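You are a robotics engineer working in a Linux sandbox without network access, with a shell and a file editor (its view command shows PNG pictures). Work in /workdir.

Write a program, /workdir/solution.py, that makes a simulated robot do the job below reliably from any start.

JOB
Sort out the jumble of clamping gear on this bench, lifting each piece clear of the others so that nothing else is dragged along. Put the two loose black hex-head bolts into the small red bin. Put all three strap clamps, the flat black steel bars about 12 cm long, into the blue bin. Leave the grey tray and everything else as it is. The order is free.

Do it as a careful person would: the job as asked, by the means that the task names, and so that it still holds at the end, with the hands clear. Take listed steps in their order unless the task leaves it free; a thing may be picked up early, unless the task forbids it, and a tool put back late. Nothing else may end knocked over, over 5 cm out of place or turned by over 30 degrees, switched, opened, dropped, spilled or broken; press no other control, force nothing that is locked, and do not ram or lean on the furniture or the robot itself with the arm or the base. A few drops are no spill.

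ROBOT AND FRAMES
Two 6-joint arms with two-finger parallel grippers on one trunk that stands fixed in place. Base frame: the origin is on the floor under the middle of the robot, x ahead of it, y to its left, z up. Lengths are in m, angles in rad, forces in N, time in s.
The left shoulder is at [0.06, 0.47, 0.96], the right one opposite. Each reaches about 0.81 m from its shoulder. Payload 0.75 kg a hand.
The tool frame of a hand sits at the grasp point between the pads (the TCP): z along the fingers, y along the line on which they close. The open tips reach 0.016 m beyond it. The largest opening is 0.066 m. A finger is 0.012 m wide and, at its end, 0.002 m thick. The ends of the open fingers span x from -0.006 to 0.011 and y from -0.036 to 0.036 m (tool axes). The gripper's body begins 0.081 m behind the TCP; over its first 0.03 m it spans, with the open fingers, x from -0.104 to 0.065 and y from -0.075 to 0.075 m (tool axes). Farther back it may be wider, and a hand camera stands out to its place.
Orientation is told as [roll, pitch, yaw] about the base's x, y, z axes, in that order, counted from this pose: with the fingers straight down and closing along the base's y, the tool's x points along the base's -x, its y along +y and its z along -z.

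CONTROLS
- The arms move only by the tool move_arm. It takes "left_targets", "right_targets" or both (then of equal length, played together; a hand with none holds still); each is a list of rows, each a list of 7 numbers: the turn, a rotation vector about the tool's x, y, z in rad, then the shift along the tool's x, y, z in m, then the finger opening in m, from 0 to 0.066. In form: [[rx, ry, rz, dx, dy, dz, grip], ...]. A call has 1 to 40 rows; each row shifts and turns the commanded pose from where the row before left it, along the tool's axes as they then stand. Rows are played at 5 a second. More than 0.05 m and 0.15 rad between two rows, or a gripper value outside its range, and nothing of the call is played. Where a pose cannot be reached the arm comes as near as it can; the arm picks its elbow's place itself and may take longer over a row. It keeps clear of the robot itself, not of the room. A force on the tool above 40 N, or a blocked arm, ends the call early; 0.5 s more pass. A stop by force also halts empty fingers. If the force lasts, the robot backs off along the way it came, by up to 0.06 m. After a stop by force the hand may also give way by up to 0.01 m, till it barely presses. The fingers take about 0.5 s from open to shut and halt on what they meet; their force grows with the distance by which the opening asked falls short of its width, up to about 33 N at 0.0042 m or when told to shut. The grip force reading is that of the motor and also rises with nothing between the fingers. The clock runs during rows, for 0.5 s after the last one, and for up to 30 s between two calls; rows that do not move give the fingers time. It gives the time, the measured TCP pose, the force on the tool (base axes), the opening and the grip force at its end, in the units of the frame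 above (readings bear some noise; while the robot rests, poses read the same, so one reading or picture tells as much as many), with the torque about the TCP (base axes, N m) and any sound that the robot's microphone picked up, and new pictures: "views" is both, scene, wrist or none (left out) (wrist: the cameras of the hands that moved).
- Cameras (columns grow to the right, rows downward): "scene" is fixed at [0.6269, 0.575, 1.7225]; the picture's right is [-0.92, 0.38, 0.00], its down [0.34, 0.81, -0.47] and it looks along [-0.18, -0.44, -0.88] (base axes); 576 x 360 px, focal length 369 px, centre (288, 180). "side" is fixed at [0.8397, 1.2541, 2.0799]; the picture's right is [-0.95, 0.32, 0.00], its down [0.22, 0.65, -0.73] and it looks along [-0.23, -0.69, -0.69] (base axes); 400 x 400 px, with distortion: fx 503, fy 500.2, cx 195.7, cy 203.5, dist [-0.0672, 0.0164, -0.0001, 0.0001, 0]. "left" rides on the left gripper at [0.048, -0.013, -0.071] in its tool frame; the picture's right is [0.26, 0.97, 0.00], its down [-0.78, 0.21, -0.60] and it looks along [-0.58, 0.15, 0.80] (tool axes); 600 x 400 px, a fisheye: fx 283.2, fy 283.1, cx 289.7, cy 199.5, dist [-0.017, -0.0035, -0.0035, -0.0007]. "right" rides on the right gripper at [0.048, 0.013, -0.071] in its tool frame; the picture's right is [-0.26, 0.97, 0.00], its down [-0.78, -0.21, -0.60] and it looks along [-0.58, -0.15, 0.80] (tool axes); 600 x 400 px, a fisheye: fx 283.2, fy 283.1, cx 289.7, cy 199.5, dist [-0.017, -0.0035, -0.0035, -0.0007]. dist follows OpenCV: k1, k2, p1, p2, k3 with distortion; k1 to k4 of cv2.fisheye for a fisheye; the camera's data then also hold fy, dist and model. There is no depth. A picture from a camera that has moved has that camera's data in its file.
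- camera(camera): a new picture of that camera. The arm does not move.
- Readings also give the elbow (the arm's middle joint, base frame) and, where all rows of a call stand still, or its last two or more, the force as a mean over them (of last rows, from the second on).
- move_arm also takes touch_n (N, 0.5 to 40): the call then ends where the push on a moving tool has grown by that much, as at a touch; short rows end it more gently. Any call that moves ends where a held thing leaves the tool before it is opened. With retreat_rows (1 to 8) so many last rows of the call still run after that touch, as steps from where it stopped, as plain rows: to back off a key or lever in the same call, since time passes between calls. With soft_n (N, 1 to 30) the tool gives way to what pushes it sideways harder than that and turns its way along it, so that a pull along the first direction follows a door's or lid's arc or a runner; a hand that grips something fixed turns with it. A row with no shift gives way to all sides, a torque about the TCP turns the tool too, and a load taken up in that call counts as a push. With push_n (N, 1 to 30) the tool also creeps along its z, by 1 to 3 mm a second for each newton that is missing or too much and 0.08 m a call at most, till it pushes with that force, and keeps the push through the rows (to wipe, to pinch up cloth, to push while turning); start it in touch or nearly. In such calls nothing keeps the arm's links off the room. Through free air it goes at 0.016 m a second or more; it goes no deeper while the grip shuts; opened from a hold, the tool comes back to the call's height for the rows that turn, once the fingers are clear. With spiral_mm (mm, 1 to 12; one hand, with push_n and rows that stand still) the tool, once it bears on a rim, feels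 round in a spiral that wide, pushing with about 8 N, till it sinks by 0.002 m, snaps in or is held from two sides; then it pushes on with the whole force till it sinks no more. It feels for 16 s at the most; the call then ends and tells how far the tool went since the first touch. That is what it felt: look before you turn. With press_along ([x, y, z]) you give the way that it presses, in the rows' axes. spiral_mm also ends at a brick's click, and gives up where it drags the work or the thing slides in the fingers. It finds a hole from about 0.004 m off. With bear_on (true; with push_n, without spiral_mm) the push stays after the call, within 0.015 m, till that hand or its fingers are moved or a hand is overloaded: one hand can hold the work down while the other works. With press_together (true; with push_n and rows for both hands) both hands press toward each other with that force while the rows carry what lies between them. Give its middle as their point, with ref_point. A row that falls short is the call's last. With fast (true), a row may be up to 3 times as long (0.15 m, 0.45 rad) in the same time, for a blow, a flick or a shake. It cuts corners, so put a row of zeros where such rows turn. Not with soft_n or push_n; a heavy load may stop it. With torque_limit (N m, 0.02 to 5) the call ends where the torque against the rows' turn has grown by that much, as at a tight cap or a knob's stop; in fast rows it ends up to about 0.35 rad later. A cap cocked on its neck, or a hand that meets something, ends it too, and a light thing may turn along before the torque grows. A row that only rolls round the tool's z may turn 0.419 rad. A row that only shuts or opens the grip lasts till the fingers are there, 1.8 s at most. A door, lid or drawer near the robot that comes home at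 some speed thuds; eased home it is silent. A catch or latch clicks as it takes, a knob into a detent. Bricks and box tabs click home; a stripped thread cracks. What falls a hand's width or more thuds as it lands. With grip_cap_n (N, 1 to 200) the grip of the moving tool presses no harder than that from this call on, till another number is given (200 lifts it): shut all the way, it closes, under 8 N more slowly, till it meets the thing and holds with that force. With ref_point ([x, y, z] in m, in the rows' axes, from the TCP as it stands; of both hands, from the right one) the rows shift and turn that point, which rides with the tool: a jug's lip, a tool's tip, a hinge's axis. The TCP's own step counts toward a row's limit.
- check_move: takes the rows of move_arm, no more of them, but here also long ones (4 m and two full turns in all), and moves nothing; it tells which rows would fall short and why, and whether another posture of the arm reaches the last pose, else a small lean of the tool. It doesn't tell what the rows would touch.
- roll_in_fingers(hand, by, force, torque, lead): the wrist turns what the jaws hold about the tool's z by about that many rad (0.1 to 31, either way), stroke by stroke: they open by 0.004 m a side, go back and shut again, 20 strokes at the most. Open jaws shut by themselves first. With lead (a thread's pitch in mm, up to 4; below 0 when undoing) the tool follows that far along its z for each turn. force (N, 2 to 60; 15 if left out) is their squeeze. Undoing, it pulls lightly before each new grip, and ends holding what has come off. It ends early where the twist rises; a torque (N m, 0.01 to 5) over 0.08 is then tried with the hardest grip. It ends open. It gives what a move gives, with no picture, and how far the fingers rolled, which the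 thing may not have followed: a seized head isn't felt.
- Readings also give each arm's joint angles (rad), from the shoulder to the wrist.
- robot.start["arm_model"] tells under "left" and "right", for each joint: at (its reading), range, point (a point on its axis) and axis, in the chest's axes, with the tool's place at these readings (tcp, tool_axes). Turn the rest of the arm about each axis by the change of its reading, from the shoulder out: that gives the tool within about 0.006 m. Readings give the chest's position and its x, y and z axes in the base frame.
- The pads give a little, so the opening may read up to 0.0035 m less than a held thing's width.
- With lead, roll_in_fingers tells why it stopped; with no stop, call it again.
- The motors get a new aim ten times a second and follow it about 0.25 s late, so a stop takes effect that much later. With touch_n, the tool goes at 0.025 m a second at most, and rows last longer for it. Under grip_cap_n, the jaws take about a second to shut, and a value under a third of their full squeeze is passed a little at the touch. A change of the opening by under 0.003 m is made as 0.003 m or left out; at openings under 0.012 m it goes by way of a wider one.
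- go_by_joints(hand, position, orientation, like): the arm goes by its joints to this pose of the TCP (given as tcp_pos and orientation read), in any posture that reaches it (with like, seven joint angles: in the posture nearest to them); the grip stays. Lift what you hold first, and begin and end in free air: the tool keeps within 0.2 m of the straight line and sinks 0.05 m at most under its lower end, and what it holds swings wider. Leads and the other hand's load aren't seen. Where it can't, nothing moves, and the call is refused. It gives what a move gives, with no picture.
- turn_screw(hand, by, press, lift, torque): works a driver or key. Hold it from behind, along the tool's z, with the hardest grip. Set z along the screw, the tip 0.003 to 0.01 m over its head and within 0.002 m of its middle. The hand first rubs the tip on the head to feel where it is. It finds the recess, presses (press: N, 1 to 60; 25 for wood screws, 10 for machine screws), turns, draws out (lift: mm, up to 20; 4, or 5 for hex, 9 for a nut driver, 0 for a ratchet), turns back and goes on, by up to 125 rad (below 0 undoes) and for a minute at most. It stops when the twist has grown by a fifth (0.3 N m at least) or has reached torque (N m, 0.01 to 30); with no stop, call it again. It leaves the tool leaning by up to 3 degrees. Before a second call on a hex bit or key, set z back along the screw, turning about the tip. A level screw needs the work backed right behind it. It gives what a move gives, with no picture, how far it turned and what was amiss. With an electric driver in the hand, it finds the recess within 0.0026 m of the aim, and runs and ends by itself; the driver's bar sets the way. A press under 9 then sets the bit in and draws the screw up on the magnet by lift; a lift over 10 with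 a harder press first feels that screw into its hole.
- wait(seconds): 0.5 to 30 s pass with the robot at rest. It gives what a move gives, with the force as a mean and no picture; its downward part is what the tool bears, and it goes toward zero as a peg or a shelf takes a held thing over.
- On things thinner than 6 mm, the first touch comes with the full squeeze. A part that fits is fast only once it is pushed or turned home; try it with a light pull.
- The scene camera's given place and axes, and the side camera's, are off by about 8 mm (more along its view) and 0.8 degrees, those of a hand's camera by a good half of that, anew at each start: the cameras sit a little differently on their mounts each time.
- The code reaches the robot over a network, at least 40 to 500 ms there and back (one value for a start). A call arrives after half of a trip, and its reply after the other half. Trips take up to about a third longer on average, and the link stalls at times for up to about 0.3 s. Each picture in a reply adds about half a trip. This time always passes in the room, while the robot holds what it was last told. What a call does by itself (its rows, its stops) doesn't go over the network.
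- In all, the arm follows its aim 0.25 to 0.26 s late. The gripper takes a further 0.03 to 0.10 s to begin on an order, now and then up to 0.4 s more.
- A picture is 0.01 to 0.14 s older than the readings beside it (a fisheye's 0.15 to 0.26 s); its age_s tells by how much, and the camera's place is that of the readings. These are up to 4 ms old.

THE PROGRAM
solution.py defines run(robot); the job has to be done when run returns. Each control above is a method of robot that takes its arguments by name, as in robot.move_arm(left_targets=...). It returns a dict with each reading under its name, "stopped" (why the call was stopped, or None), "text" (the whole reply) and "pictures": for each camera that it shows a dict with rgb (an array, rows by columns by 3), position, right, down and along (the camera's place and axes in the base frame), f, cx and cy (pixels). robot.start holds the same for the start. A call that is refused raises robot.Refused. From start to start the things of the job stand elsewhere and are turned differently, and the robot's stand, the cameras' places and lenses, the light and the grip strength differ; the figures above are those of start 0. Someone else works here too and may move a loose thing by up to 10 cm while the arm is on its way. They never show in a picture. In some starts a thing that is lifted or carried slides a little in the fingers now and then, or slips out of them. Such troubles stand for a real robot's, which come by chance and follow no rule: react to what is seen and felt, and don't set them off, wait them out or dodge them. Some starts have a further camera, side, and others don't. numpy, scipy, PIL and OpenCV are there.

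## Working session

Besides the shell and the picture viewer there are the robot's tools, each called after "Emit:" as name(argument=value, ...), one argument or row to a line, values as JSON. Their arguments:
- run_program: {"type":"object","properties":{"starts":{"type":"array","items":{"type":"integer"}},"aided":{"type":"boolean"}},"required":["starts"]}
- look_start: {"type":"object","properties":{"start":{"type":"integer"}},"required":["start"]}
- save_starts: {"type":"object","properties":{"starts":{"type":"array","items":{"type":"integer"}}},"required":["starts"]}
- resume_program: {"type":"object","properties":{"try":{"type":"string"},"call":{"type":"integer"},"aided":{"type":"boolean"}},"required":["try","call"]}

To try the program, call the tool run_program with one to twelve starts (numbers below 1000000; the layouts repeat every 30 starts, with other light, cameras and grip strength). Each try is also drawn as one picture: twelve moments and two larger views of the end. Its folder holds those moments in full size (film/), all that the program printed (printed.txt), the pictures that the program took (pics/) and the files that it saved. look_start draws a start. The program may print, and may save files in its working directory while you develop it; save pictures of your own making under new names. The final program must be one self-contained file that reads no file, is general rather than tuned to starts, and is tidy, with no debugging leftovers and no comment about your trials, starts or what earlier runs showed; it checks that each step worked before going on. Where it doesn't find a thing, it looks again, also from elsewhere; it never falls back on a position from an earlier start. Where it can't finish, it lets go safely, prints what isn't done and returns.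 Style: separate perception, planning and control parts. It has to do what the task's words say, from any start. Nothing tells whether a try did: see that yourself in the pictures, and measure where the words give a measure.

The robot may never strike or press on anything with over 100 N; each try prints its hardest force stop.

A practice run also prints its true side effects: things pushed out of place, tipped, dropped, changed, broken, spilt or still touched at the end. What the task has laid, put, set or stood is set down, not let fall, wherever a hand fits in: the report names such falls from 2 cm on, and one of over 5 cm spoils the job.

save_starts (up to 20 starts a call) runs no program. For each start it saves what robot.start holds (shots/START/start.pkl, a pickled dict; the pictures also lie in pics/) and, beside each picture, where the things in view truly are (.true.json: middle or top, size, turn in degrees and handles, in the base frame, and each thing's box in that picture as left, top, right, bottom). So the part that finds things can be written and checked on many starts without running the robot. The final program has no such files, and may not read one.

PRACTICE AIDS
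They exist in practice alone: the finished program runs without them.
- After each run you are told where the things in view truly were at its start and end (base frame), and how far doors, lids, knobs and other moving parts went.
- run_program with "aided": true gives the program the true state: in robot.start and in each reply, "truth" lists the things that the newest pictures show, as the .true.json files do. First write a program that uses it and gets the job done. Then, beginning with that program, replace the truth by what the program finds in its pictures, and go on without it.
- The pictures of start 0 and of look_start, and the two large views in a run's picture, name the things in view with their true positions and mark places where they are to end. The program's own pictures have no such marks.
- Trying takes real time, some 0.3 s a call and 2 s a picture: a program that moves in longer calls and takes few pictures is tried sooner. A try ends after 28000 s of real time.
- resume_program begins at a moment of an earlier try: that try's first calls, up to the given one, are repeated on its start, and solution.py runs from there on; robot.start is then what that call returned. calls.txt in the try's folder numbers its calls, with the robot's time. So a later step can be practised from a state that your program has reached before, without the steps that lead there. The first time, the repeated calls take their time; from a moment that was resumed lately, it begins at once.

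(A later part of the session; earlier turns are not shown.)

View /workdir/runs/029_start204/film.png

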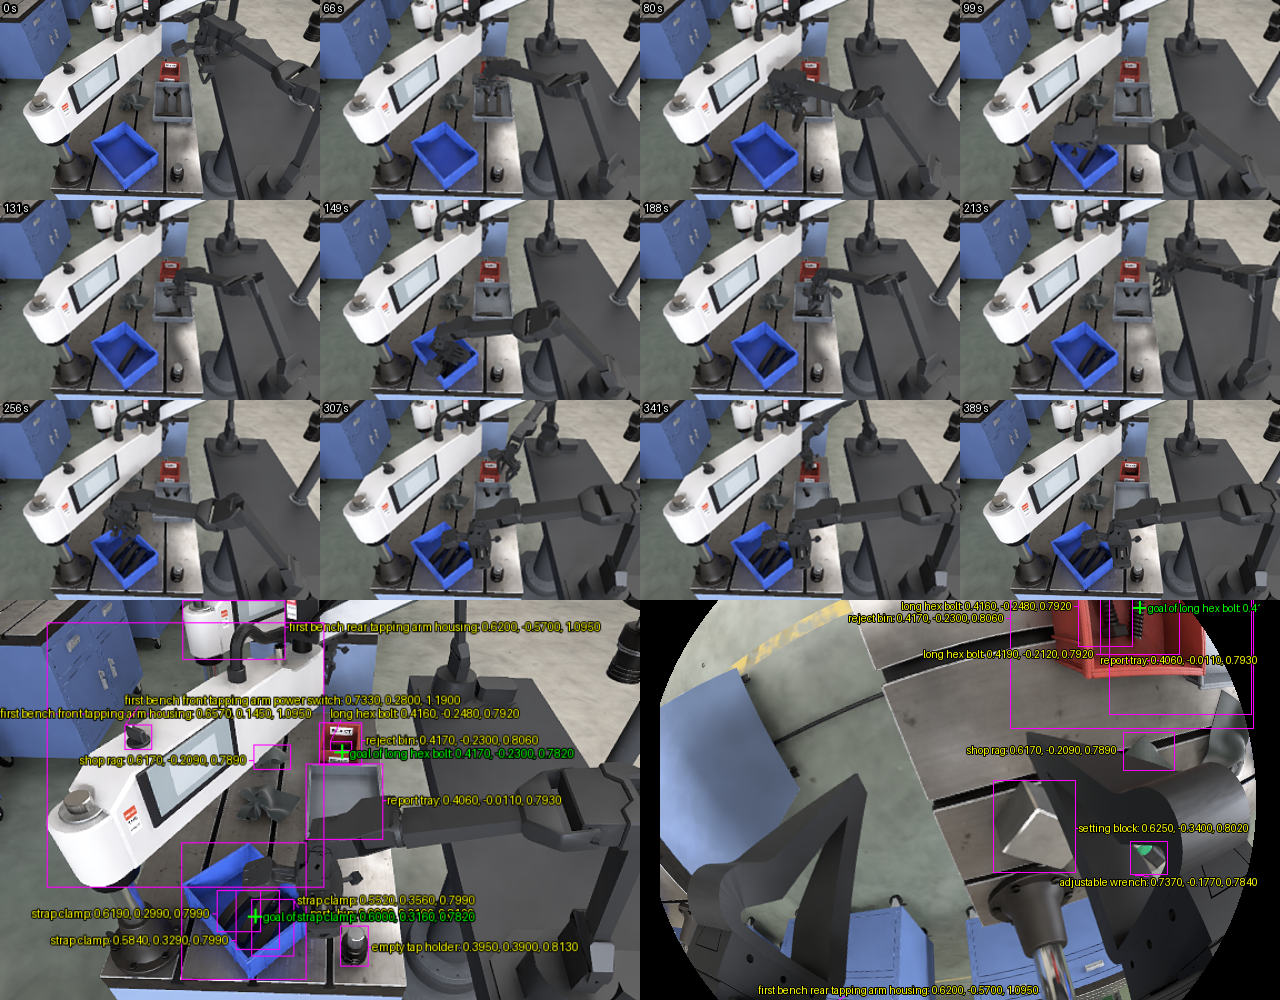

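Emit:
run_program(
  starts=[206,207,208,209,210,211],
)

```text
start 206: the program ran to its end; ended at 358 s after 140 calls; force stops 0; side effects: none; picture: runs/030_start206/film.png
truly, at the start (base frame, m): long hex bolt middle [0.375, -0.085, 0.791], turned -120.0 degrees; reject bin middle [0.45, -0.287, 0.806], turned -156.0 degrees; long hex bolt middle [0.438, -0.08, 0.791], turned -70.0 degrees; strap clamp middle [0.424, 0.097, 0.799], turned 180.0 degrees; parts bin middle [0.57, 0.326, 0.812], turned 147.0 degrees; strap clamp middle [0.375, 0.024, 0.799], turned -90.0 degrees; strap clamp middle [0.438, 0.024, 0.799], turned -90.0 degrees; report tray middle [0.405, -0.01, 0.793], turned -90.0 degrees; first bench front tapping arm gas spring rod middle [0.454, -0.016, 1.283], turned to -0.0 degrees (shut -80.0, open 80.0); first bench front tapping arm lower bar middle [0.293, 0.0, 1.335], turned to -0.0 degrees (shut 9.0, open -56.0); first bench front tapping arm elbow middle [0.509, -0.105, 1.24], turned to -0.0 degrees (shut -64.0, open 236.0); empty tap holder middle [0.395, 0.39, 0.813], turned 180.0 degrees; first bench front tapping arm housing middle [0.657, 0.145, 1.095], turned to 0.0 degrees (shut -110.0, open 110.0); first bench front tapping arm gas spring middle [0.363, 0.029, 1.385], slid to -0.0 (shut -0.12, open 0.12); first bench front tapping arm upper bar middle [0.297, -0.001, 1.431], turned to -0.0 degrees (shut -61.0, open 14.0); empty tap holder middle [-0.01, 0.149, 1.273], turned 180.0 degrees
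truly, at the end (base frame, m): long hex bolt middle [0.458, -0.304, 0.792], turned -154.0 degrees; reject bin middle [0.45, -0.287, 0.806], turned -156.0 degrees; long hex bolt middle [0.448, -0.27, 0.79], turned -135.0 degrees; strap clamp middle [0.622, 0.329, 0.799], turned -121.0 degrees; parts bin middle [0.57, 0.326, 0.812], turned 147.0 degrees; strap clamp middle [0.55, 0.367, 0.799], turned -124.0 degrees; strap clamp middle [0.571, 0.329, 0.799], turned -122.0 degrees; empty tap holder middle [0.395, 0.39, 0.813], turned 180.0 degrees; setting block middle [0.625, -0.34, 0.802], turned -132.0 degrees; shop rag middle [0.617, -0.209, 0.789], its own corners [[0.656, -0.14, 0.787], [0.57, -0.193, 0.777], [0.645, -0.281, 0.777], [0.561, -0.198, 0.777]], 40% lying open; first bench rear tapping arm housing middle [0.62, -0.57, 1.095], turned to 0.0 degrees (shut -110.0, open 110.0); adjustable wrench middle [0.737, -0.177, 0.784], turned -140.0 degrees; first bench front tapping arm housing middle [0.657, 0.145, 1.095], turned to 0.0 degrees (shut -110.0, open 110.0); report tray middle [0.405, -0.01, 0.793], turned -90.0 degrees; first bench rear tapping arm power switch middle [0.717, -0.45, 1.19], turned to 0.0 degrees (shut 0.0, open 90.0); first bench front tapping arm power switch middle [0.733, 0.28, 1.19], turned to 0.0 degrees (shut 0.0, open 90.0)
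truly, parts that move: first bench front tapping arm gas spring rod turns from -80 (shut) to 80 (open) degrees: -0 at the start, -0 to -0 on the way, -0 at the end; first bench front tapping arm lower bar turns from 9 (shut) to -56 (open) degrees: -0 at the start, -0 to -0 on the way, -0 at the end; first bench front tapping arm elbow turns from -64 (shut) to 236 (open) degrees: -0 at the start, -0 to -0 on the way, -0 at the end; first bench front tapping arm housing turns from -110 (shut) to 110 (open) degrees: 0 at the start, 0 to 0 on the way, 0 at the end; first bench front tapping arm gas spring slides from -120 (shut) to 120 (open) mm: -0 at the start, -0 to -0 on the way, -0 at the end; first bench front tapping arm upper bar turns from -61 (shut) to 14 (open) degrees: -0 at the start, -0 to -0 on the way, -0 at the end; first bench rear tapping arm housing turns from -110 (shut) to 110 (open) degrees: 0 at the start, 0 to 0 on the way, 0 at the end; first bench rear tapping arm power switch turns from 0 (shut) to 90 (open) degrees: 0 at the start, 0 to 0 on the way, 0 at the end

start 207: the program ran to its end; ended at 397 s after 147 calls; force stops 0; side effects: none; picture: runs/030_start207/film.png
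truly, at the start (base frame, m): long hex bolt middle [0.375, -0.085, 0.791], turned -120.0 degrees; reject bin middle [0.439, -0.386, 0.806], turned 93.0 degrees; long hex bolt middle [0.438, -0.08, 0.791], turned -70.0 degrees; strap clamp middle [0.424, 0.097, 0.799], turned 180.0 degrees; parts bin middle [0.451, 0.233, 0.812], turned 81.0 degrees; strap clamp middle [0.375, 0.024, 0.799], turned -90.0 degrees; strap clamp middle [0.438, 0.024, 0.799], turned -90.0 degrees; first bench front tapping arm lower bar middle [0.293, 0.0, 1.335], turned to -0.0 degrees (shut 9.0, open -56.0); first bench front tapping arm gas spring rod middle [0.454, -0.016, 1.283], turned to -0.0 degrees (shut -80.0, open 80.0); first bench front tapping arm elbow middle [0.509, -0.105, 1.24], turned to -0.0 degrees (shut -64.0, open 236.0); report tray middle [0.405, -0.01, 0.793], turned -90.0 degrees; first bench front tapping arm housing middle [0.657, 0.145, 1.095], turned to 0.0 degrees (shut -110.0, open 110.0); empty tap holder middle [0.395, 0.39, 0.813], turned 180.0 degrees; shop rag middle [0.617, -0.001, 0.787], its own corners [[0.665, 0.032, 0.777], [0.585, -0.011, 0.777], [0.52, -0.04, 0.777], [0.692, -0.05, 0.777]], 49% lying open
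truly, at the end (base frame, m): long hex bolt middle [0.461, -0.381, 0.792], turned 112.0 degrees; reject bin middle [0.44, -0.385, 0.806], turned 94.0 degrees; long hex bolt middle [0.423, -0.391, 0.79], turned -95.0 degrees; strap clamp middle [0.442, 0.195, 0.799], turned -9.0 degrees; parts bin middle [0.451, 0.233, 0.812], turned 81.0 degrees; strap clamp middle [0.486, 0.265, 0.799], turned 161.0 degrees; strap clamp middle [0.482, 0.228, 0.799], turned 161.0 degrees; empty tap holder middle [0.395, 0.39, 0.813], turned 180.0 degrees; setting block middle [0.625, -0.34, 0.802], turned -132.0 degrees; shop rag middle [0.617, -0.209, 0.789], its own corners [[0.656, -0.14, 0.787], [0.57, -0.193, 0.777], [0.645, -0.281, 0.777], [0.561, -0.198, 0.777]], 40% lying open; first bench rear tapping arm housing middle [0.62, -0.57, 1.095], turned to 0.0 degrees (shut -110.0, open 110.0); adjustable wrench middle [0.737, -0.177, 0.784], turned -140.0 degrees; first bench front tapping arm housing middle [0.657, 0.145, 1.095], turned to 0.0 degrees (shut -110.0, open 110.0); report tray middle [0.407, -0.011, 0.793], turned -90.0 degrees; first bench front tapping arm elbow middle [0.509, -0.105, 1.24], turned to -0.0 degrees (shut -64.0, open 236.0); shop rag middle [0.617, -0.001, 0.787], its own corners [[0.665, 0.032, 0.777], [0.585, -0.011, 0.777], [0.52, -0.04, 0.777], [0.692, -0.05, 0.777]], 49% lying open
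truly, parts that move: first bench front tapping arm lower bar turns from 9 (shut) to -56 (open) degrees: -0 at the start, -0 to -0 on the way, -0 at the end; first bench front tapping arm gas spring rod turns from -80 (shut) to 80 (open) degrees: -0 at the start, -0 to -0 on the way, -0 at the end; first bench front tapping arm elbow turns from -64 (shut) to 236 (open) degrees: -0 at the start, -0 to -0 on the way, -0 at the end; first bench front tapping arm housing turns from -110 (shut) to 110 (open) degrees: 0 at the start, 0 to 0 on the way, 0 at the end; first bench rear tapping arm housing turns from -110 (shut) to 110 (open) degrees: 0 at the start, 0 to 0 on the way, 0 at the end; first bench left drawer slides from 0 (shut) to 380 (open) mm: 0 at the start, 0 to 0 on the way, 0 at the end; first bench right drawer slides from 0 (shut) to 380 (open) mm: 0 at the start, 0 to 0 on the way, 0 at the end
Setback: the strap clamp slipped out

start 208: the program ran to its end; ended at 767 s after 181 calls; force stops 0; side effects: none; picture: runs/030_start208/film.png
truly, at the start (base frame, m): long hex bolt middle [0.375, -0.085, 0.791], turned -120.0 degrees; reject bin middle [0.388, -0.269, 0.806], turned 25.0 degrees; long hex bolt middle [0.438, -0.08, 0.791], turned -70.0 degrees; strap clamp middle [0.424, 0.097, 0.799], turned 180.0 degrees; parts bin middle [0.633, 0.182, 0.812], turned 123.0 degrees; strap clamp middle [0.375, 0.024, 0.799], turned -90.0 degrees; strap clamp middle [0.438, 0.024, 0.799], turned -90.0 degrees; first bench front tapping arm elbow middle [0.509, -0.105, 1.24], turned to -0.0 degrees (shut -64.0, open 236.0); report tray middle [0.405, -0.01, 0.793], turned -90.0 degrees; first bench front tapping arm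 gas spring rod middle [0.454, -0.016, 1.283], turned to -0.0 degrees (shut -80.0, open 80.0); first bench front tapping arm lower bar middle [0.293, 0.0, 1.335], turned to -0.0 degrees (shut 9.0, open -56.0); empty tap holder middle [0.395, 0.39, 0.813], turned 180.0 degrees; first bench front tapping arm housing middle [0.657, 0.145, 1.095], turned to 0.0 degrees (shut -110.0, open 110.0); first bench front tapping arm gas spring middle [0.363, 0.029, 1.385], slid to -0.0 (shut -0.12, open 0.12); shop rag middle [0.617, -0.209, 0.789], its own corners [[0.656, -0.14, 0.787], [0.57, -0.192, 0.777], [0.645, -0.28, 0.777], [0.561, -0.197, 0.777]], 40% lying open; empty tap holder middle [-0.01, 0.149, 1.273], turned -180.0 degrees
truly, at the end (base frame, m): long hex bolt middle [0.38, -0.252, 0.792], turned -153.0 degrees; reject bin middle [0.388, -0.272, 0.806], turned 26.0 degrees; long hex bolt middle [0.401, -0.284, 0.792], turned -133.0 degrees; strap clamp middle [0.424, 0.097, 0.799], turned -180.0 degrees; parts bin middle [0.633, 0.182, 0.812], turned 123.0 degrees; strap clamp middle [0.584, 0.148, 0.799], turned -56.0 degrees; strap clamp middle [0.652, 0.193, 0.799], turned -46.0 degrees; empty tap holder middle [0.395, 0.39, 0.813], turned 180.0 degrees; setting block middle [0.625, -0.34, 0.802], turned -132.0 degrees; shop rag middle [0.617, -0.209, 0.789], its own corners [[0.656, -0.14, 0.787], [0.57, -0.192, 0.777], [0.645, -0.28, 0.777], [0.561, -0.197, 0.777]], 40% lying open; first bench rear tapping arm housing middle [0.62, -0.57, 1.095], turned to 0.0 degrees (shut -110.0, open 110.0); adjustable wrench middle [0.737, -0.177, 0.784], turned -140.0 degrees; first bench front tapping arm housing middle [0.657, 0.145, 1.095], turned to 0.0 degrees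 (shut -110.0, open 110.0); report tray middle [0.406, -0.01, 0.793], turned -90.0 degrees; first bench rear tapping arm power switch middle [0.718, -0.449, 1.19], turned to 0.0 degrees (shut 0.0, open 90.0); first bench front tapping arm power switch middle [0.733, 0.28, 1.19], turned to 0.0 degrees (shut 0.0, open 90.0)
truly, parts that move: first bench front tapping arm elbow turns from -64 (shut) to 236 (open) degrees: -0 at the start, -0 to -0 on the way, -0 at the end; first bench front tapping arm gas spring rod turns from -80 (shut) to 80 (open) degrees: -0 at the start, -0 to -0 on the way, -0 at the end; first bench front tapping arm lower bar turns from 9 (shut) to -56 (open) degrees: -0 at the start, -0 to -0 on the way, -0 at the end; first bench front tapping arm housing turns from -110 (shut) to 110 (open) degrees: 0 at the start, 0 to 0 on the way, 0 at the end; first bench front tapping arm gas spring slides from -120 (shut) to 120 (open) mm: -0 at the start, -0 to -0 on the way, -0 at the end; first bench rear tapping arm housing turns from -110 (shut) to 110 (open) degrees: 0 at the start, 0 to 0 on the way, 0 at the end; first bench right drawer slides from 0 (shut) to 380 (open) mm: 0 at the start, 0 to 0 on the way, 0 at the end; first bench rear tapping arm power switch turns from 0 (shut) to 90 (open) degrees: 0 at the start, 0 to 0 on the way, 0 at the end
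Setback: the strap clamp is not where it was seen before
Setback: the strap clamp is not where it was seen before
Setback: the strap clamp is not where it was seen before
Setback: the strap clamp is not where it was seen before
Setback: the strap clamp is not where it was seen before
Setback: the strap clamp is not where it was seen before
Setback: the strap clamp is not where it was seen before
Setback: the strap clamp is not where it was seen before
Setback: the strap clamp is not where it was seen before
Setback: the bolt slipped out
Not done: a strap clamp is not seen in the blue bin.

start 209: the program ran to its end; ended at 446 s after 170 calls; force stops 0; side effects: strap clamp was let fall 3 cm into its place; picture: runs/030_start209/film.png
truly, at the start (base frame, m): long hex bolt middle [0.425, -0.135, 0.791], turned -120.0 degrees; reject bin middle [0.457, -0.431, 0.806], turned -157.0 degrees; long hex bolt middle [0.488, -0.13, 0.791], turned -70.0 degrees; strap clamp middle [0.474, 0.047, 0.799], turned 180.0 degrees; parts bin middle [0.655, 0.144, 0.812], turned 11.0 degrees; strap clamp middle [0.425, -0.026, 0.799], turned -90.0 degrees; strap clamp middle [0.488, -0.026, 0.799], turned -90.0 degrees; first bench front tapping arm lower bar middle [0.343, -0.05, 1.335], turned to -0.0 degrees (shut 9.0, open -56.0); first bench front tapping arm gas spring rod middle [0.504, -0.066, 1.283], turned to -0.0 degrees (shut -80.0, open 80.0); first bench front tapping arm elbow middle [0.559, -0.155, 1.24], turned to -0.0 degrees (shut -64.0, open 236.0); empty tap holder middle [0.04, 0.098, 1.273], turned 180.0 degrees; first bench front tapping arm gas spring middle [0.413, -0.021, 1.385], slid to -0.0 (shut -0.12, open 0.12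); first bench front tapping arm upper bar middle [0.346, -0.051, 1.431], turned to -0.0 degrees (shut -61.0, open 14.0); first bench front tapping arm chuck middle [0.04, 0.098, 1.31], turned to -0.0 degrees (shut 0.0, open 360.0); report tray middle [0.455, -0.06, 0.793], turned -90.0 degrees; empty tap holder middle [0.445, 0.34, 0.813], turned 180.0 degrees
truly, at the end (base frame, m): long hex bolt middle [0.448, -0.407, 0.792], turned -158.0 degrees; reject bin middle [0.457, -0.431, 0.806], turned -157.0 degrees; long hex bolt middle [0.466, -0.45, 0.787], turned -138.0 degrees; strap clamp middle [0.672, 0.078, 0.799], turned 175.0 degrees; parts bin middle [0.655, 0.144, 0.812], turned 11.0 degrees; strap clamp middle [0.628, 0.163, 0.799], turned -72.0 degrees; strap clamp middle [0.679, 0.178, 0.799], turned -67.0 degrees; setting block middle [0.675, -0.39, 0.802], turned -132.0 degrees; shop rag middle [0.667, -0.259, 0.789], its own corners [[0.706, -0.19, 0.787], [0.62, -0.243, 0.777], [0.695, -0.331, 0.777], [0.611, -0.248, 0.777]], 40% lying open; first bench rear tapping arm housing middle [0.67, -0.62, 1.095], turned to 0.0 degrees (shut -110.0, open 110.0); first bench right drawer middle [0.5, -0.266, 0.602], slid to 0.0 (shut 0.0, open 0.38); report tray middle [0.458, -0.06, 0.793], turned -89.0 degrees; adjustable wrench middle [0.787, -0.227, 0.784], turned -140.0 degrees; first bench front tapping arm elbow middle [0.559, -0.155, 1.24], turned to -0.0 degrees (shut -64.0, open 236.0); first bench left drawer middle [0.5, 0.166, 0.602], slid to 0.0 (shut 0.0, open 0.38); first bench front tapping arm housing middle [0.707, 0.095, 1.095], turned to 0.0 degrees (shut -110.0, open 110.0)
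truly, parts that move: first bench front tapping arm lower bar turns from 9 (shut) to -56 (open) degrees: -0 at the start, -0 to -0 on the way, -0 at the end; first bench front tapping arm gas spring rod turns from -80 (shut) to 80 (open) degrees: -0 at the start, -0 to -0 on the way, -0 at the end; first bench front tapping arm elbow turns from -64 (shut) to 236 (open) degrees: -0 at the start, -0 to -0 on the way, -0 at the end; first bench front tapping arm gas spring slides from -120 (shut) to 120 (open) mm: -0 at the start, -0 to -0 on the way, -0 at the end; first bench front tapping arm upper bar turns from -61 (shut) to 14 (open) degrees: -0 at the start, -0 to -0 on the way, -0 at the end; first bench front tapping arm chuck turns from 0 (shut) to 360 (open) degrees: -0 at the start, -0 to -0 on the way, -0 at the end; first bench rear tapping arm housing turns from -110 (shut) to 110 (open) degrees: 0 at the start, 0 to 0 on the way, 0 at the end; first bench right drawer slides from 0 (shut) to 380 (open) mm: 0 at the start, 0 to 0 on the way, 0 at the end
Setback: the strap clamp slipped out
Setback: the bolt slipped out
Setback: the bolt slipped out

start 210: the program ran to its end; ended at 346 s after 132 calls; force stops 0; side effects: none; picture: runs/030_start210/film.png
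truly, at the start (base frame, m): long hex bolt middle [0.425, -0.085, 0.791], turned -120.0 degrees; reject bin middle [0.435, -0.23, 0.806], turned -171.0 degrees; long hex bolt middle [0.488, -0.08, 0.791], turned -70.0 degrees; strap clamp middle [0.474, 0.097, 0.799], turned 180.0 degrees; parts bin middle [0.64, 0.284, 0.812], turned -160.0 degrees; strap clamp middle [0.425, 0.024, 0.799], turned -90.0 degrees; strap clamp middle [0.488, 0.024, 0.799], turned -90.0 degrees; report tray middle [0.455, -0.01, 0.793], turned -90.0 degrees; first bench front tapping arm elbow middle [0.559, -0.105, 1.24], turned to -0.0 degrees (shut -64.0, open 236.0); first bench front tapping arm gas spring rod middle [0.504, -0.016, 1.283], turned to -0.0 degrees (shut -80.0, open 80.0); first bench front tapping arm lower bar middle [0.343, 0.0, 1.335], turned to -0.0 degrees (shut 9.0, open -56.0); empty tap holder middle [0.445, 0.39, 0.813], turned 180.0 degrees; empty tap holder middle [0.04, 0.149, 1.273], turned -180.0 degrees; first bench front tapping arm gas spring middle [0.413, 0.029, 1.385], slid to -0.0 (shut -0.12, open 0.12); first bench front tapping arm chuck middle [0.04, 0.149, 1.31], turned to -0.0 degrees (shut 0.0, open 360.0); first bench front tapping arm housing middle [0.707, 0.145, 1.095], turned to 0.0 degrees (shut -110.0, open 110.0)
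truly, at the end (base frame, m): long hex bolt middle [0.438, -0.245, 0.791], turned -169.0 degrees; reject bin middle [0.435, -0.229, 0.806], turned -171.0 degrees; long hex bolt middle [0.433, -0.206, 0.792], turned 2.0 degrees; strap clamp middle [0.664, 0.325, 0.799], turned 120.0 degrees; parts bin middle [0.639, 0.284, 0.812], turned -159.0 degrees; strap clamp middle [0.609, 0.264, 0.799], turned -70.0 degrees; strap clamp middle [0.642, 0.278, 0.799], turned -61.0 degrees; empty tap holder middle [0.445, 0.39, 0.813], turned 180.0 degrees; setting block middle [0.675, -0.34, 0.802], turned -132.0 degrees; first bench rear tapping arm housing middle [0.67, -0.57, 1.095], turned to 0.0 degrees (shut -110.0, open 110.0); shop rag middle [0.667, -0.209, 0.789], its own corners [[0.706, -0.14, 0.787], [0.62, -0.192, 0.777], [0.695, -0.28, 0.777], [0.611, -0.197, 0.777]], 40% lying open; first bench front tapping arm housing middle [0.707, 0.145, 1.095], turned to 0.0 degrees (shut -110.0, open 110.0); first bench rear tapping arm power switch middle [0.768, -0.449, 1.19], turned to 0.0 degrees (shut 0.0, open 90.0); adjustable wrench middle [0.787, -0.177, 0.784], turned -140.0 degrees; report tray middle [0.456, -0.01, 0.793], turned -90.0 degrees; first bench front tapping arm power switch middle [0.783, 0.28, 1.19], turned to 0.0 degrees (shut 0.0, open 90.0)
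truly, parts that move: first bench front tapping arm elbow turns from -64 (shut) to 236 (open) degrees: -0 at the start, -0 to -0 on the way, -0 at the end; first bench front tapping arm gas spring rod turns from -80 (shut) to 80 (open) degrees: -0 at the start, -0 to -0 on the way, -0 at the end; first bench front tapping arm lower bar turns from 9 (shut) to -56 (open) degrees: -0 at the start, -0 to -0 on the way, -0 at the end; first bench front tapping arm gas spring slides from -120 (shut) to 120 (open) mm: -0 at the start, -0 to -0 on the way, -0 at the end; first bench front tapping arm chuck turns from 0 (shut) to 360 (open) degrees: -0 at the start, -0 to -0 on the way, -0 at the end; first bench front tapping arm housing turns from -110 (shut) to 110 (open) degrees: 0 at the start, 0 to 0 on the way, 0 at the end; first bench rear tapping arm housing turns from -110 (shut) to 110 (open) degrees: 0 at the start, 0 to 0 on the way, 0 at the end; first bench left drawer slides from 0 (shut) to 380 (open) mm: 0 at the start, 0 to 0 on the way, 0 at the end

start 211: the program ran to its end; ended at 301 s after 129 calls; force stops 0; side effects: none; picture: runs/030_start211/film.png
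truly, at the start (base frame, m): long hex bolt middle [0.375, -0.035, 0.791], turned -120.0 degrees; reject bin middle [0.347, -0.189, 0.806], turned 102.0 degrees; long hex bolt middle [0.438, -0.03, 0.791], turned -70.0 degrees; strap clamp middle [0.424, 0.147, 0.799], turned 180.0 degrees; parts bin middle [0.618, 0.356, 0.812], turned 28.0 degrees; strap clamp middle [0.375, 0.074, 0.799], turned -90.0 degrees; strap clamp middle [0.438, 0.074, 0.799], turned -90.0 degrees; first bench front tapping arm elbow middle [0.509, -0.055, 1.24], turned to -0.0 degrees (shut -64.0, open 236.0); first bench front tapping arm gas spring rod middle [0.454, 0.034, 1.283], turned to -0.0 degrees (shut -80.0, open 80.0); first bench front tapping arm lower bar middle [0.293, 0.05, 1.335], turned to -0.0 degrees (shut 9.0, open -56.0); empty tap holder middle [0.395, 0.44, 0.813], turned 180.0 degrees; report tray middle [0.405, 0.04, 0.793], turned -90.0 degrees; first bench front tapping arm housing middle [0.657, 0.195, 1.095], turned to 0.0 degrees (shut -110.0, open 110.0); first bench front tapping arm gas spring middle [0.363, 0.079, 1.385], slid to -0.0 (shut -0.12, open 0.12); first bench front tapping arm upper bar middle [0.297, 0.049, 1.431], turned to -0.0 degrees (shut -61.0, open 14.0); empty tap holder middle [-0.01, 0.199, 1.273], turned -180.0 degrees
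truly, at the end (base frame, m): long hex bolt middle [0.369, -0.181, 0.792], turned -80.0 degrees; reject bin middle [0.347, -0.189, 0.806], turned 102.0 degrees; long hex bolt middle [0.323, -0.191, 0.791], turned -75.0 degrees; strap clamp middle [0.59, 0.41, 0.799], turned -141.0 degrees; parts bin middle [0.617, 0.356, 0.812], turned 28.0 degrees; strap clamp middle [0.599, 0.312, 0.799], turned -62.0 degrees; strap clamp middle [0.633, 0.33, 0.799], turned -62.0 degrees; empty tap holder middle [0.395, 0.44, 0.813], turned 180.0 degrees; setting block middle [0.625, -0.29, 0.802], turned -132.0 degrees; first bench rear tapping arm housing middle [0.62, -0.52, 1.095], turned to 0.0 degrees (shut -110.0, open 110.0); shop rag middle [0.617, -0.159, 0.789], its own corners [[0.656, -0.09, 0.787], [0.57, -0.142, 0.777], [0.645, -0.23, 0.777], [0.561, -0.147, 0.777]], 40% lying open; first bench front tapping arm housing middle [0.657, 0.195, 1.095], turned to 0.0 degrees (shut -110.0, open 110.0); first bench rear tapping arm power switch middle [0.718, -0.399, 1.19], turned to 0.0 degrees (shut 0.0, open 90.0); first bench front tapping arm power switch middle [0.733, 0.33, 1.19], turned to 0.0 degrees (shut 0.0, open 90.0); adjustable wrench middle [0.737, -0.127, 0.784], turned -140.0 degrees; report tray middle [0.405, 0.04, 0.793], turned -90.0 degrees
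truly, parts that move: first bench front tapping arm elbow turns from -64 (shut) to 236 (open) degrees: -0 at the start, -0 to -0 on the way, -0 at the end; first bench front tapping arm gas spring rod turns from -80 (shut) to 80 (open) degrees: -0 at the start, -0 to -0 on the way, -0 at the end; first bench front tapping arm lower bar turns from 9 (shut) to -56 (open) degrees: -0 at the start, -0 to -0 on the way, -0 at the end; first bench front tapping arm housing turns from -110 (shut) to 110 (open) degrees: 0 at the start, 0 to 0 on the way, 0 at the end; first bench front tapping arm gas spring slides from -120 (shut) to 120 (open) mm: -0 at the start, -0 to -0 on the way, -0 at the end; first bench front tapping arm upper bar turns from -61 (shut) to 14 (open) degrees: -0 at the start, -0 to -0 on the way, -0 at the end; first bench rear tapping arm housing turns from -110 (shut) to 110 (open) degrees: 0 at the start, 0 to 0 on the way, 0 at the end; first bench left drawer slides from 0 (shut) to 380 (open) mm: 0 at the start, 0 to 0 on the way, 0 at the end
```

```bash
cd /workdir && md5sum solution.py && ls runs | tail -15 && ls runs/030_start208 && cat runs/030_start208/printed.txt && wc -l src/*.py
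```

```text
a292287f45f93f6d7572e62fb5f187ac  solution.py
028_start11
028_start14
028_start20
029_start200
029_start201
029_start202
029_start203
029_start204
029_start205
030_start206
030_start207
030_start208
030_start209
030_start210
030_start211
calls.txt
film
film.png
pics
printed.txt
solution.py
Setback: the strap clamp is not where it was seen before
Setback: the strap clamp is not where it was seen before
Setback: the strap clamp is not where it was seen before
Setback: the strap clamp is not where it was seen before
Setback: the strap clamp is not where it was seen before
Setback: the strap clamp is not where it was seen before
Setback: the strap clamp is not where it was seen before
Setback: the strap clamp is not where it was seen before
Setback: the strap clamp is not where it was seen before
Setback: the bolt slipped out
Not done: a strap clamp is not seen in the blue bin.
    18 src/00_head.py
   170 src/10_geometry.py
   164 src/20_models.py
   224 src/30_view.py
   180 src/35_search.py
   113 src/40_estimate.py
   263 src/50_scene.py
   153 src/60_arm.py
   222 src/64_route.py
   133 src/66_place.py
   162 src/68_grasp.py
   134 src/70_control.py
   177 src/80_worker.py
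   197 src/90_job.py
  2310 total
```

```bash
cd /workdir && cat src/80_worker.py src/90_job.py
```

```text
# --------------------------------------------------------------------------------------
# The steps of one arm
# --------------------------------------------------------------------------------------

class Worker:
    """One arm with its camera. A step that does not work raises a Setback.

    way_out holds the postures by which the hand came down among the things, lowest first.
    """

    def __init__(self, hand, camera, scene):
        self.hand, self.arm, self.camera, self.scene = hand, hand.arm, camera, scene
        self.parked, self.way_out = hand.joints[UPPER] < 0, []

    @property
    def is_folded(self):
        """Whether the arm still rests with its elbow behind its shoulder."""
        return self.parked and self.hand.joints[UPPER] < 0

    def take_picture(self):
        hand, camera = self.hand, self.camera
        doubt = camera.advance(hand.picture(), hand.reading, hand.width, hand.load)
        self.scene.estimate.loosen(camera, doubt)

    def look(self):
        self.take_picture()
        self.scene.see(self.camera)
        self.arm.offset = self.camera.offset

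    def watch(self, thing, expected):
        self.look()
        if thing.pose is None or not within(thing.pose, expected, 0.008, 0.12):
            raise Setback(f"the {thing.name} is not where it was seen before")

    def travel(self, joints):
        cost, route = plan_route(self.arm, self.hand.joints, joints, FULL_OPENING,
                                 self.scene.obstacles(), detours=200)
        if cost > HOPELESS:
            raise Setback("the hand's way is not free")
        self.parked, self.way_out, self.hand.opening = False, [], FULL_OPENING
        self.hand.follow(route)

    def face(self, spots, earlier):
        """Brings the camera to see the spots from a new place, and tells whether there is one."""
        obstacles = self.scene.obstacles()
        joints = plan_look(self.arm, self.hand.joints, self.camera, spots, obstacles, earlier)
        if joints is not None:
            earlier.append((self.arm.tool_pose(joints) @ self.camera.mount)[:3, 3])
            self.travel(joints)
        return joints is not None

    def unfold(self):
        self.parked = False
        self.hand.follow(plan_unfold(self.arm, self.hand.joints, self.scene.obstacles()))
        self.park()

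    def park(self):
        if not self.parked:
            self.travel(plan_park(self.arm, self.scene.obstacles()))
            self.parked = True

    def least_upper(self):
        load = self.hand.load
        return least_upper_for(load.shape, self.hand.joints) if load else -np.inf

    def over(self, pose, opening):
        return over(self.arm, pose, opening, self.scene.obstacles())

    def rise(self, heights, pose, may_touch=False):
        """Moves through heights above a pose, and tells by how much it misses the last."""
        path = plumb_path(self.arm, pose, heights, self.least_upper())
        return self.hand.follow(path, GENTLE, may_touch)

    def take(self, piece, grasp):
        """Comes down on a piece, looking twice on the way, and shuts the fingers on it."""
        hand, planned_for = self.hand, piece.pose
        self.travel(self.over(piece.pose @ grasp.pose, grasp.opening)[-1])
        self.watch(piece, planned_for)
        pose, hand.opening = piece.pose @ grasp.pose, grasp.opening
        self.way_out = self.over(pose, grasp.opening)
        hover = top_of(piece) + 0.015 - lowest(pose, hand_points(grasp.opening))
        hand.follow(way_in(self.arm, piece, grasp, [hover]), GENTLE)
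        self.watch(piece, planned_for)
        way = way_in(self.arm, piece, grasp, np.linspace(hover - 0.008, 0, 3))
        miss = hand.follow(way, GENTLE, may_touch=True)
        if miss[2] > (grasp.depth if grasp.ease_out else 0.007):
            raise Setback(f"the fingers did not get down beside the {piece.name}")
        hand.grip(0.0)
        self.scene.lose(piece)
        if abs(hand.width - grasp.width) > 0.003:
            raise Setback(f"the fingers did not shut on the {piece.name} alone")
        piece.last_seen = None
        held = shifted(grasp.load.pose, -miss @ hand.pose[:3, :3] * (1, 0, 1))
        hand.load = Load(piece, held, grasp.load.lie)
        self.scene.stir(hand.pose[:3, 3])

    def lift(self):
        hand = self.hand
        hand.follow(plan_lift(self.arm, hand.pose, hand.load, self.scene.obstacles()), GENTLE)

    def feel_down(self, pose):
        """Lowers the load through a pose until it rests, and tells how far above that pose it does.

        The higher it is, the more the tool has to lag for that to count as resting.
        """
        load = self.hand.load
        clearance = lowest(pose @ load.pose, load.shape.corners) - BENCH_TOP - FLOOR
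        for height in np.arange(0.003, -0.03 - clearance, -0.004):
            lag = self.rise([height], pose, may_touch=True)[2]
            if lag > 0.0045 + 0.2 * max(clearance + height - 0.003, 0):
                break
        self.rise([0.0], self.hand.pose, may_touch=True)
        return self.hand.pose[2, 3] - pose[2, 3]

    def let_go(self):
        hand, load = self.hand, self.hand.load
        self.scene.stir(hand.pose[:3, 3])
        self.scene.place(load.piece, settled(load.shape, hand.pose @ load.pose))
        hand.load = None
        self.get_clear()

    def ease_out(self, distance):
        """Sets the load down a little farther from the wall beside it."""
        hand = self.hand
        pose = shifted(hand.pose, distance * unit(hand.pose[:3, 1] * (1, 1, 0)))
        self.rise([0.008], hand.pose)
        self.rise([0.008], pose)
        self.way_out = self.over(pose, hand.width)[:7]
        self.feel_down(pose)
        self.let_go()

    def approach(self, target, to_follow):
        """Carries the load over a container, looking on the way, and gives the way down into it."""
        hand, arm = self.hand, self.arm
        for _ in range(7):
            self.look()
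            if target.pose is None:
                raise Setback(f"the {target.name} is not where it was seen before")
            plan = plan_carry(arm, hand.joints, hand.load, hand.width, target,
                              self.scene.obstacles(), to_follow, detours=60)
            if plan is None:
                break
            if within(hand.pose, arm.tool_pose(plan.way_down[0]), 0.015, 0.15):
                return plan.way_down
            self.way_out = []
            hand.follow(up_to_rim(arm, plan.route, hand.load, target))
        raise Setback(f"there is no way into the {target.name}")

    def deliver(self, target, to_follow):
        """Sets the load down in a container, leaving room for so many more, and looks at it."""
        hand, way = self.hand, self.approach(target, to_follow)
        self.way_out = way[::-1]
        if (hand.follow(way[:-1], GENTLE)[2] > 0.02
                or self.feel_down(self.arm.tool_pose(way[-1])) > 0.025):
            raise Setback(f"the way down into the {target.name} is blocked")
        self.let_go()
        hand.grip(FULL_OPENING)
        self.look()

    def put_down_here(self):
        self.way_out = [self.hand.joints]
        self.feel_down(self.hand.pose)
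        self.let_go()

    def get_clear(self):
        """Takes the hand back up from among the things, with nothing in it but its load."""
        hand, arm = self.hand, self.arm
        if hand.load and hand.is_empty:
            hand.load.piece.last_seen, hand.load = hand.pose @ hand.load.pose, None
        if not hand.load and hand.opening == 0:
            hand.grip(hand.width + RELEASE_PLAY)
        higher = [joints for joints in self.way_out
                  if arm.tool_pose(joints)[2, 3] > hand.pose[2, 3] + 0.008]
        if higher:
            path = arm.with_upper_arm(np.array(higher), self.least_upper())
            hand.follow([hand.joints, *path[arm.leeway(path) > -0.02]], 2 * GENTLE)
        self.way_out = []
# --------------------------------------------------------------------------------------
# The job
# --------------------------------------------------------------------------------------

MOST_STEPS = 120
MOST_SURVEYS = 6
MOST_PICKS = 8  # of one piece
MOST_DELIVERIES = 6  # after one pick


class Job:
    """Chooses what to do next. Each kind of step tells whether there was anything for it to do."""

    def __init__(self, robot):
        self.robot, pictures = robot, robot.start["pictures"]
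        hands = [Hand(robot, side) for side in ("left", "right")]
        eyes = [HandCamera(hand.side, pictures[hand.side], hand.reading, hand.width)
                for hand in hands]
        self.fixed_cameras = [Camera(name, pictures[name])
                              for name in ("scene", "side") if name in pictures]
        self.scene = scene = Scene(self.fixed_cameras + eyes)
        self.workers = [Worker(hand, eye, scene) for hand, eye in zip(hands, eyes)]
        self.active, self.set_back = self.workers[0], False
        self.targets = (dict.fromkeys(scene.clamps, scene.blue_bin)
                        | dict.fromkeys(scene.bolts, scene.red_bin))
        self.picks, self.searches = collections.Counter(), collections.Counter()
        self.failed = {piece: [] for piece in scene.pieces}
        self.surveys, self.viewpoints, self.deliveries, self.delivered = 0, [], 0, set()

    def undone(self):
        return [piece for piece, target in self.targets.items() if not lies_in(piece, target)]

    def to_follow(self, piece):
        return sum(other.shape is piece.shape and other is not piece for other in self.undone())

    def workers_near(self, place):
        """Both arms, with the nearer one first. The one at work has a head start."""
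        return sorted(self.workers, key=lambda worker: (np.linalg.norm(worker.arm.shoulder - place)
                                                        - 0.15 * (worker is self.active)))

    def call_out(self, worker):
        """Gives the room over the bench to one arm."""
        for other in self.workers:
            if other is not worker:
                other.park()
        self.active = worker
        return worker

    def find_fixtures(self):
        self.scene.find_fixtures()
        for worker in self.workers:
            worker.arm.offset = worker.camera.offset

    def unfold(self):
        """Brings out an arm that is folded back, once it is known where the chucks hang."""
        for worker in self.workers:
            if worker.is_folded and self.scene.beam.pose is not None:
                self.call_out(worker).unfold()
                return True
        return False

    def survey(self):
        """Looks for missing large things with all cameras, then again from other places."""
        if all(thing.pose is not None for thing in self.scene.fixtures):
            self.surveys = 0
            return False
        if self.surveys >= (1 if self.active.hand.load else MOST_SURVEYS):
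            return False
        self.surveys += 1
        if self.surveys == 2:
            self.call_out(self.active).park()
        elif self.surveys > 2:
            worker = self.call_out(self.workers[self.surveys % 2])
            half = shifted(WORK_AREA, (0, np.copysign(0.25, worker.arm.shoulder[1]), 0))
            worker.face(spots_around(half, (0.25, 0.25), 0.08), self.viewpoints)
        for camera in self.fixed_cameras:
            camera.take(self.robot.camera(camera=camera.name)["pictures"][camera.name])
        for worker in self.workers:
            worker.take_picture()
        self.find_fixtures()
        return True

    def seek(self, thorough):
        """Looks for a missing piece: at first near where it should be, and later all around."""
        for piece in self.scene.pieces:
            lead = self.scene.tray.pose if piece.last_seen is None else piece.last_seen
            if piece.pose is None and lead is not None and self.searches[piece] <= thorough:
                self.searches[piece] += 1
                areas = self.scene.areas_around(lead[:3, 3])
                everywhere = thorough and piece not in self.delivered
                for spots, walled in areas if everywhere else areas[:2]:
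                    if self.search_area(piece, spots, 0.5 if walled else 0.56):
                        self.searches[piece] = 0
                        break
                return True
        return False

    def search_area(self, piece, spots, least_score):
        """Looks at an area from several places, and tells whether the piece was found."""
        near, other = self.workers_near(spots.mean(0))
        if np.linalg.norm(other.arm.shoulder - spots.mean(0)) > 0.7:
            other = near
        viewpoints = []
        for worker in (near, near, near, other):
            if self.call_out(worker).face(spots[::len(spots) // 40], viewpoints):
                worker.look()
                if len(viewpoints) > 1:
                    tilting = len(viewpoints) > 2
                    self.scene.find_pieces(worker.camera, spots, least_score, tilting)
            if piece.pose is not None:
                return True
        return False

    def choose(self):
        """The piece to take next, with its arm and grasp: high ones first, then far ones."""
        pieces = [piece for piece in self.undone() if piece.pose is not None
                  and self.targets[piece].pose is not None and self.picks[piece] < MOST_PICKS]
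        for choice, layer in itertools.product((0, 1), from_the_top(pieces)):
            options = []
            for piece in layer:
                target, obstacles = self.targets[piece], self.scene.obstacles(piece)
                worker = self.workers_near(target.pose[:3, 3])[choice]
                grasp = plan_grasp(worker.arm, worker.hand.joints, piece, target, obstacles,
                                   self.to_follow(piece), self.failed[piece])
                if grasp:
                    reach = np.linalg.norm(piece.pose[:3, 3] - worker.arm.shoulder)
                    order = (max(grasp.cost, TIGHT), bool(grasp.ease_out),
                             -reach if piece.shape.heavy else grasp.cost)
                    options.append((order, worker, piece, grasp))
            if options:
                return min(options, key=lambda option: option[0])[1:]
        return None

    def pick(self):
        if not (chosen := self.choose()):
            return False
        worker, piece, grasp = chosen
        self.picks[piece] += 1
        self.deliveries = 0
        self.delivered.discard(piece)
        self.failed[piece].append(grasp)
        self.call_out(worker).take(piece, grasp)
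        self.failed[piece].clear()
        if grasp.ease_out and self.picks[piece] <= MOST_PICKS // 2:
            worker.ease_out(grasp.ease_out)
        else:
            worker.lift()
        return True

    def unload(self):
        """Brings the held piece into its bin; failing that, back into the tray or just down."""
        worker, load = self.active, self.active.hand.load
        if not load:
            return False
        self.deliveries += 1
        if self.deliveries <= MOST_DELIVERIES:
            worker.deliver(self.targets[load.piece], self.to_follow(load.piece))
            self.delivered.add(load.piece)
        elif self.deliveries == MOST_DELIVERIES + 1:
            worker.deliver(self.scene.tray, 0)
        else:
            worker.put_down_here()
        return True

    def recover(self):
        if not self.set_back:
            return False
        self.scene.stir(self.active.hand.pose[:3, 3], 0.005)
        self.active.get_clear()
        self.set_back = False
        return True

    def withdraw(self):
        self.call_out(self.active).park()
        return False

    def repeat(self, steps, most):
        """Again and again, takes the first of the steps that has anything to do."""
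        for _ in range(most):
            try:
                if not any(step() for step in steps):
                    return
            except (Setback, self.robot.Refused) as setback:
                print(f"Setback: {setback}")
                self.set_back = True

    def run(self):
        self.find_fixtures()
        self.repeat([self.recover, self.unfold, self.survey, self.unload, lambda: self.seek(False),
                     self.pick, lambda: self.seek(True)], MOST_STEPS)
        self.repeat([self.recover, self.unload, self.withdraw], 3 * MOST_DELIVERIES)
        for piece in self.undone():
            print(f"Not done: a {piece.name} is not seen in the {self.targets[piece].name}.")


def run(robot):
    Job(robot).run()
```

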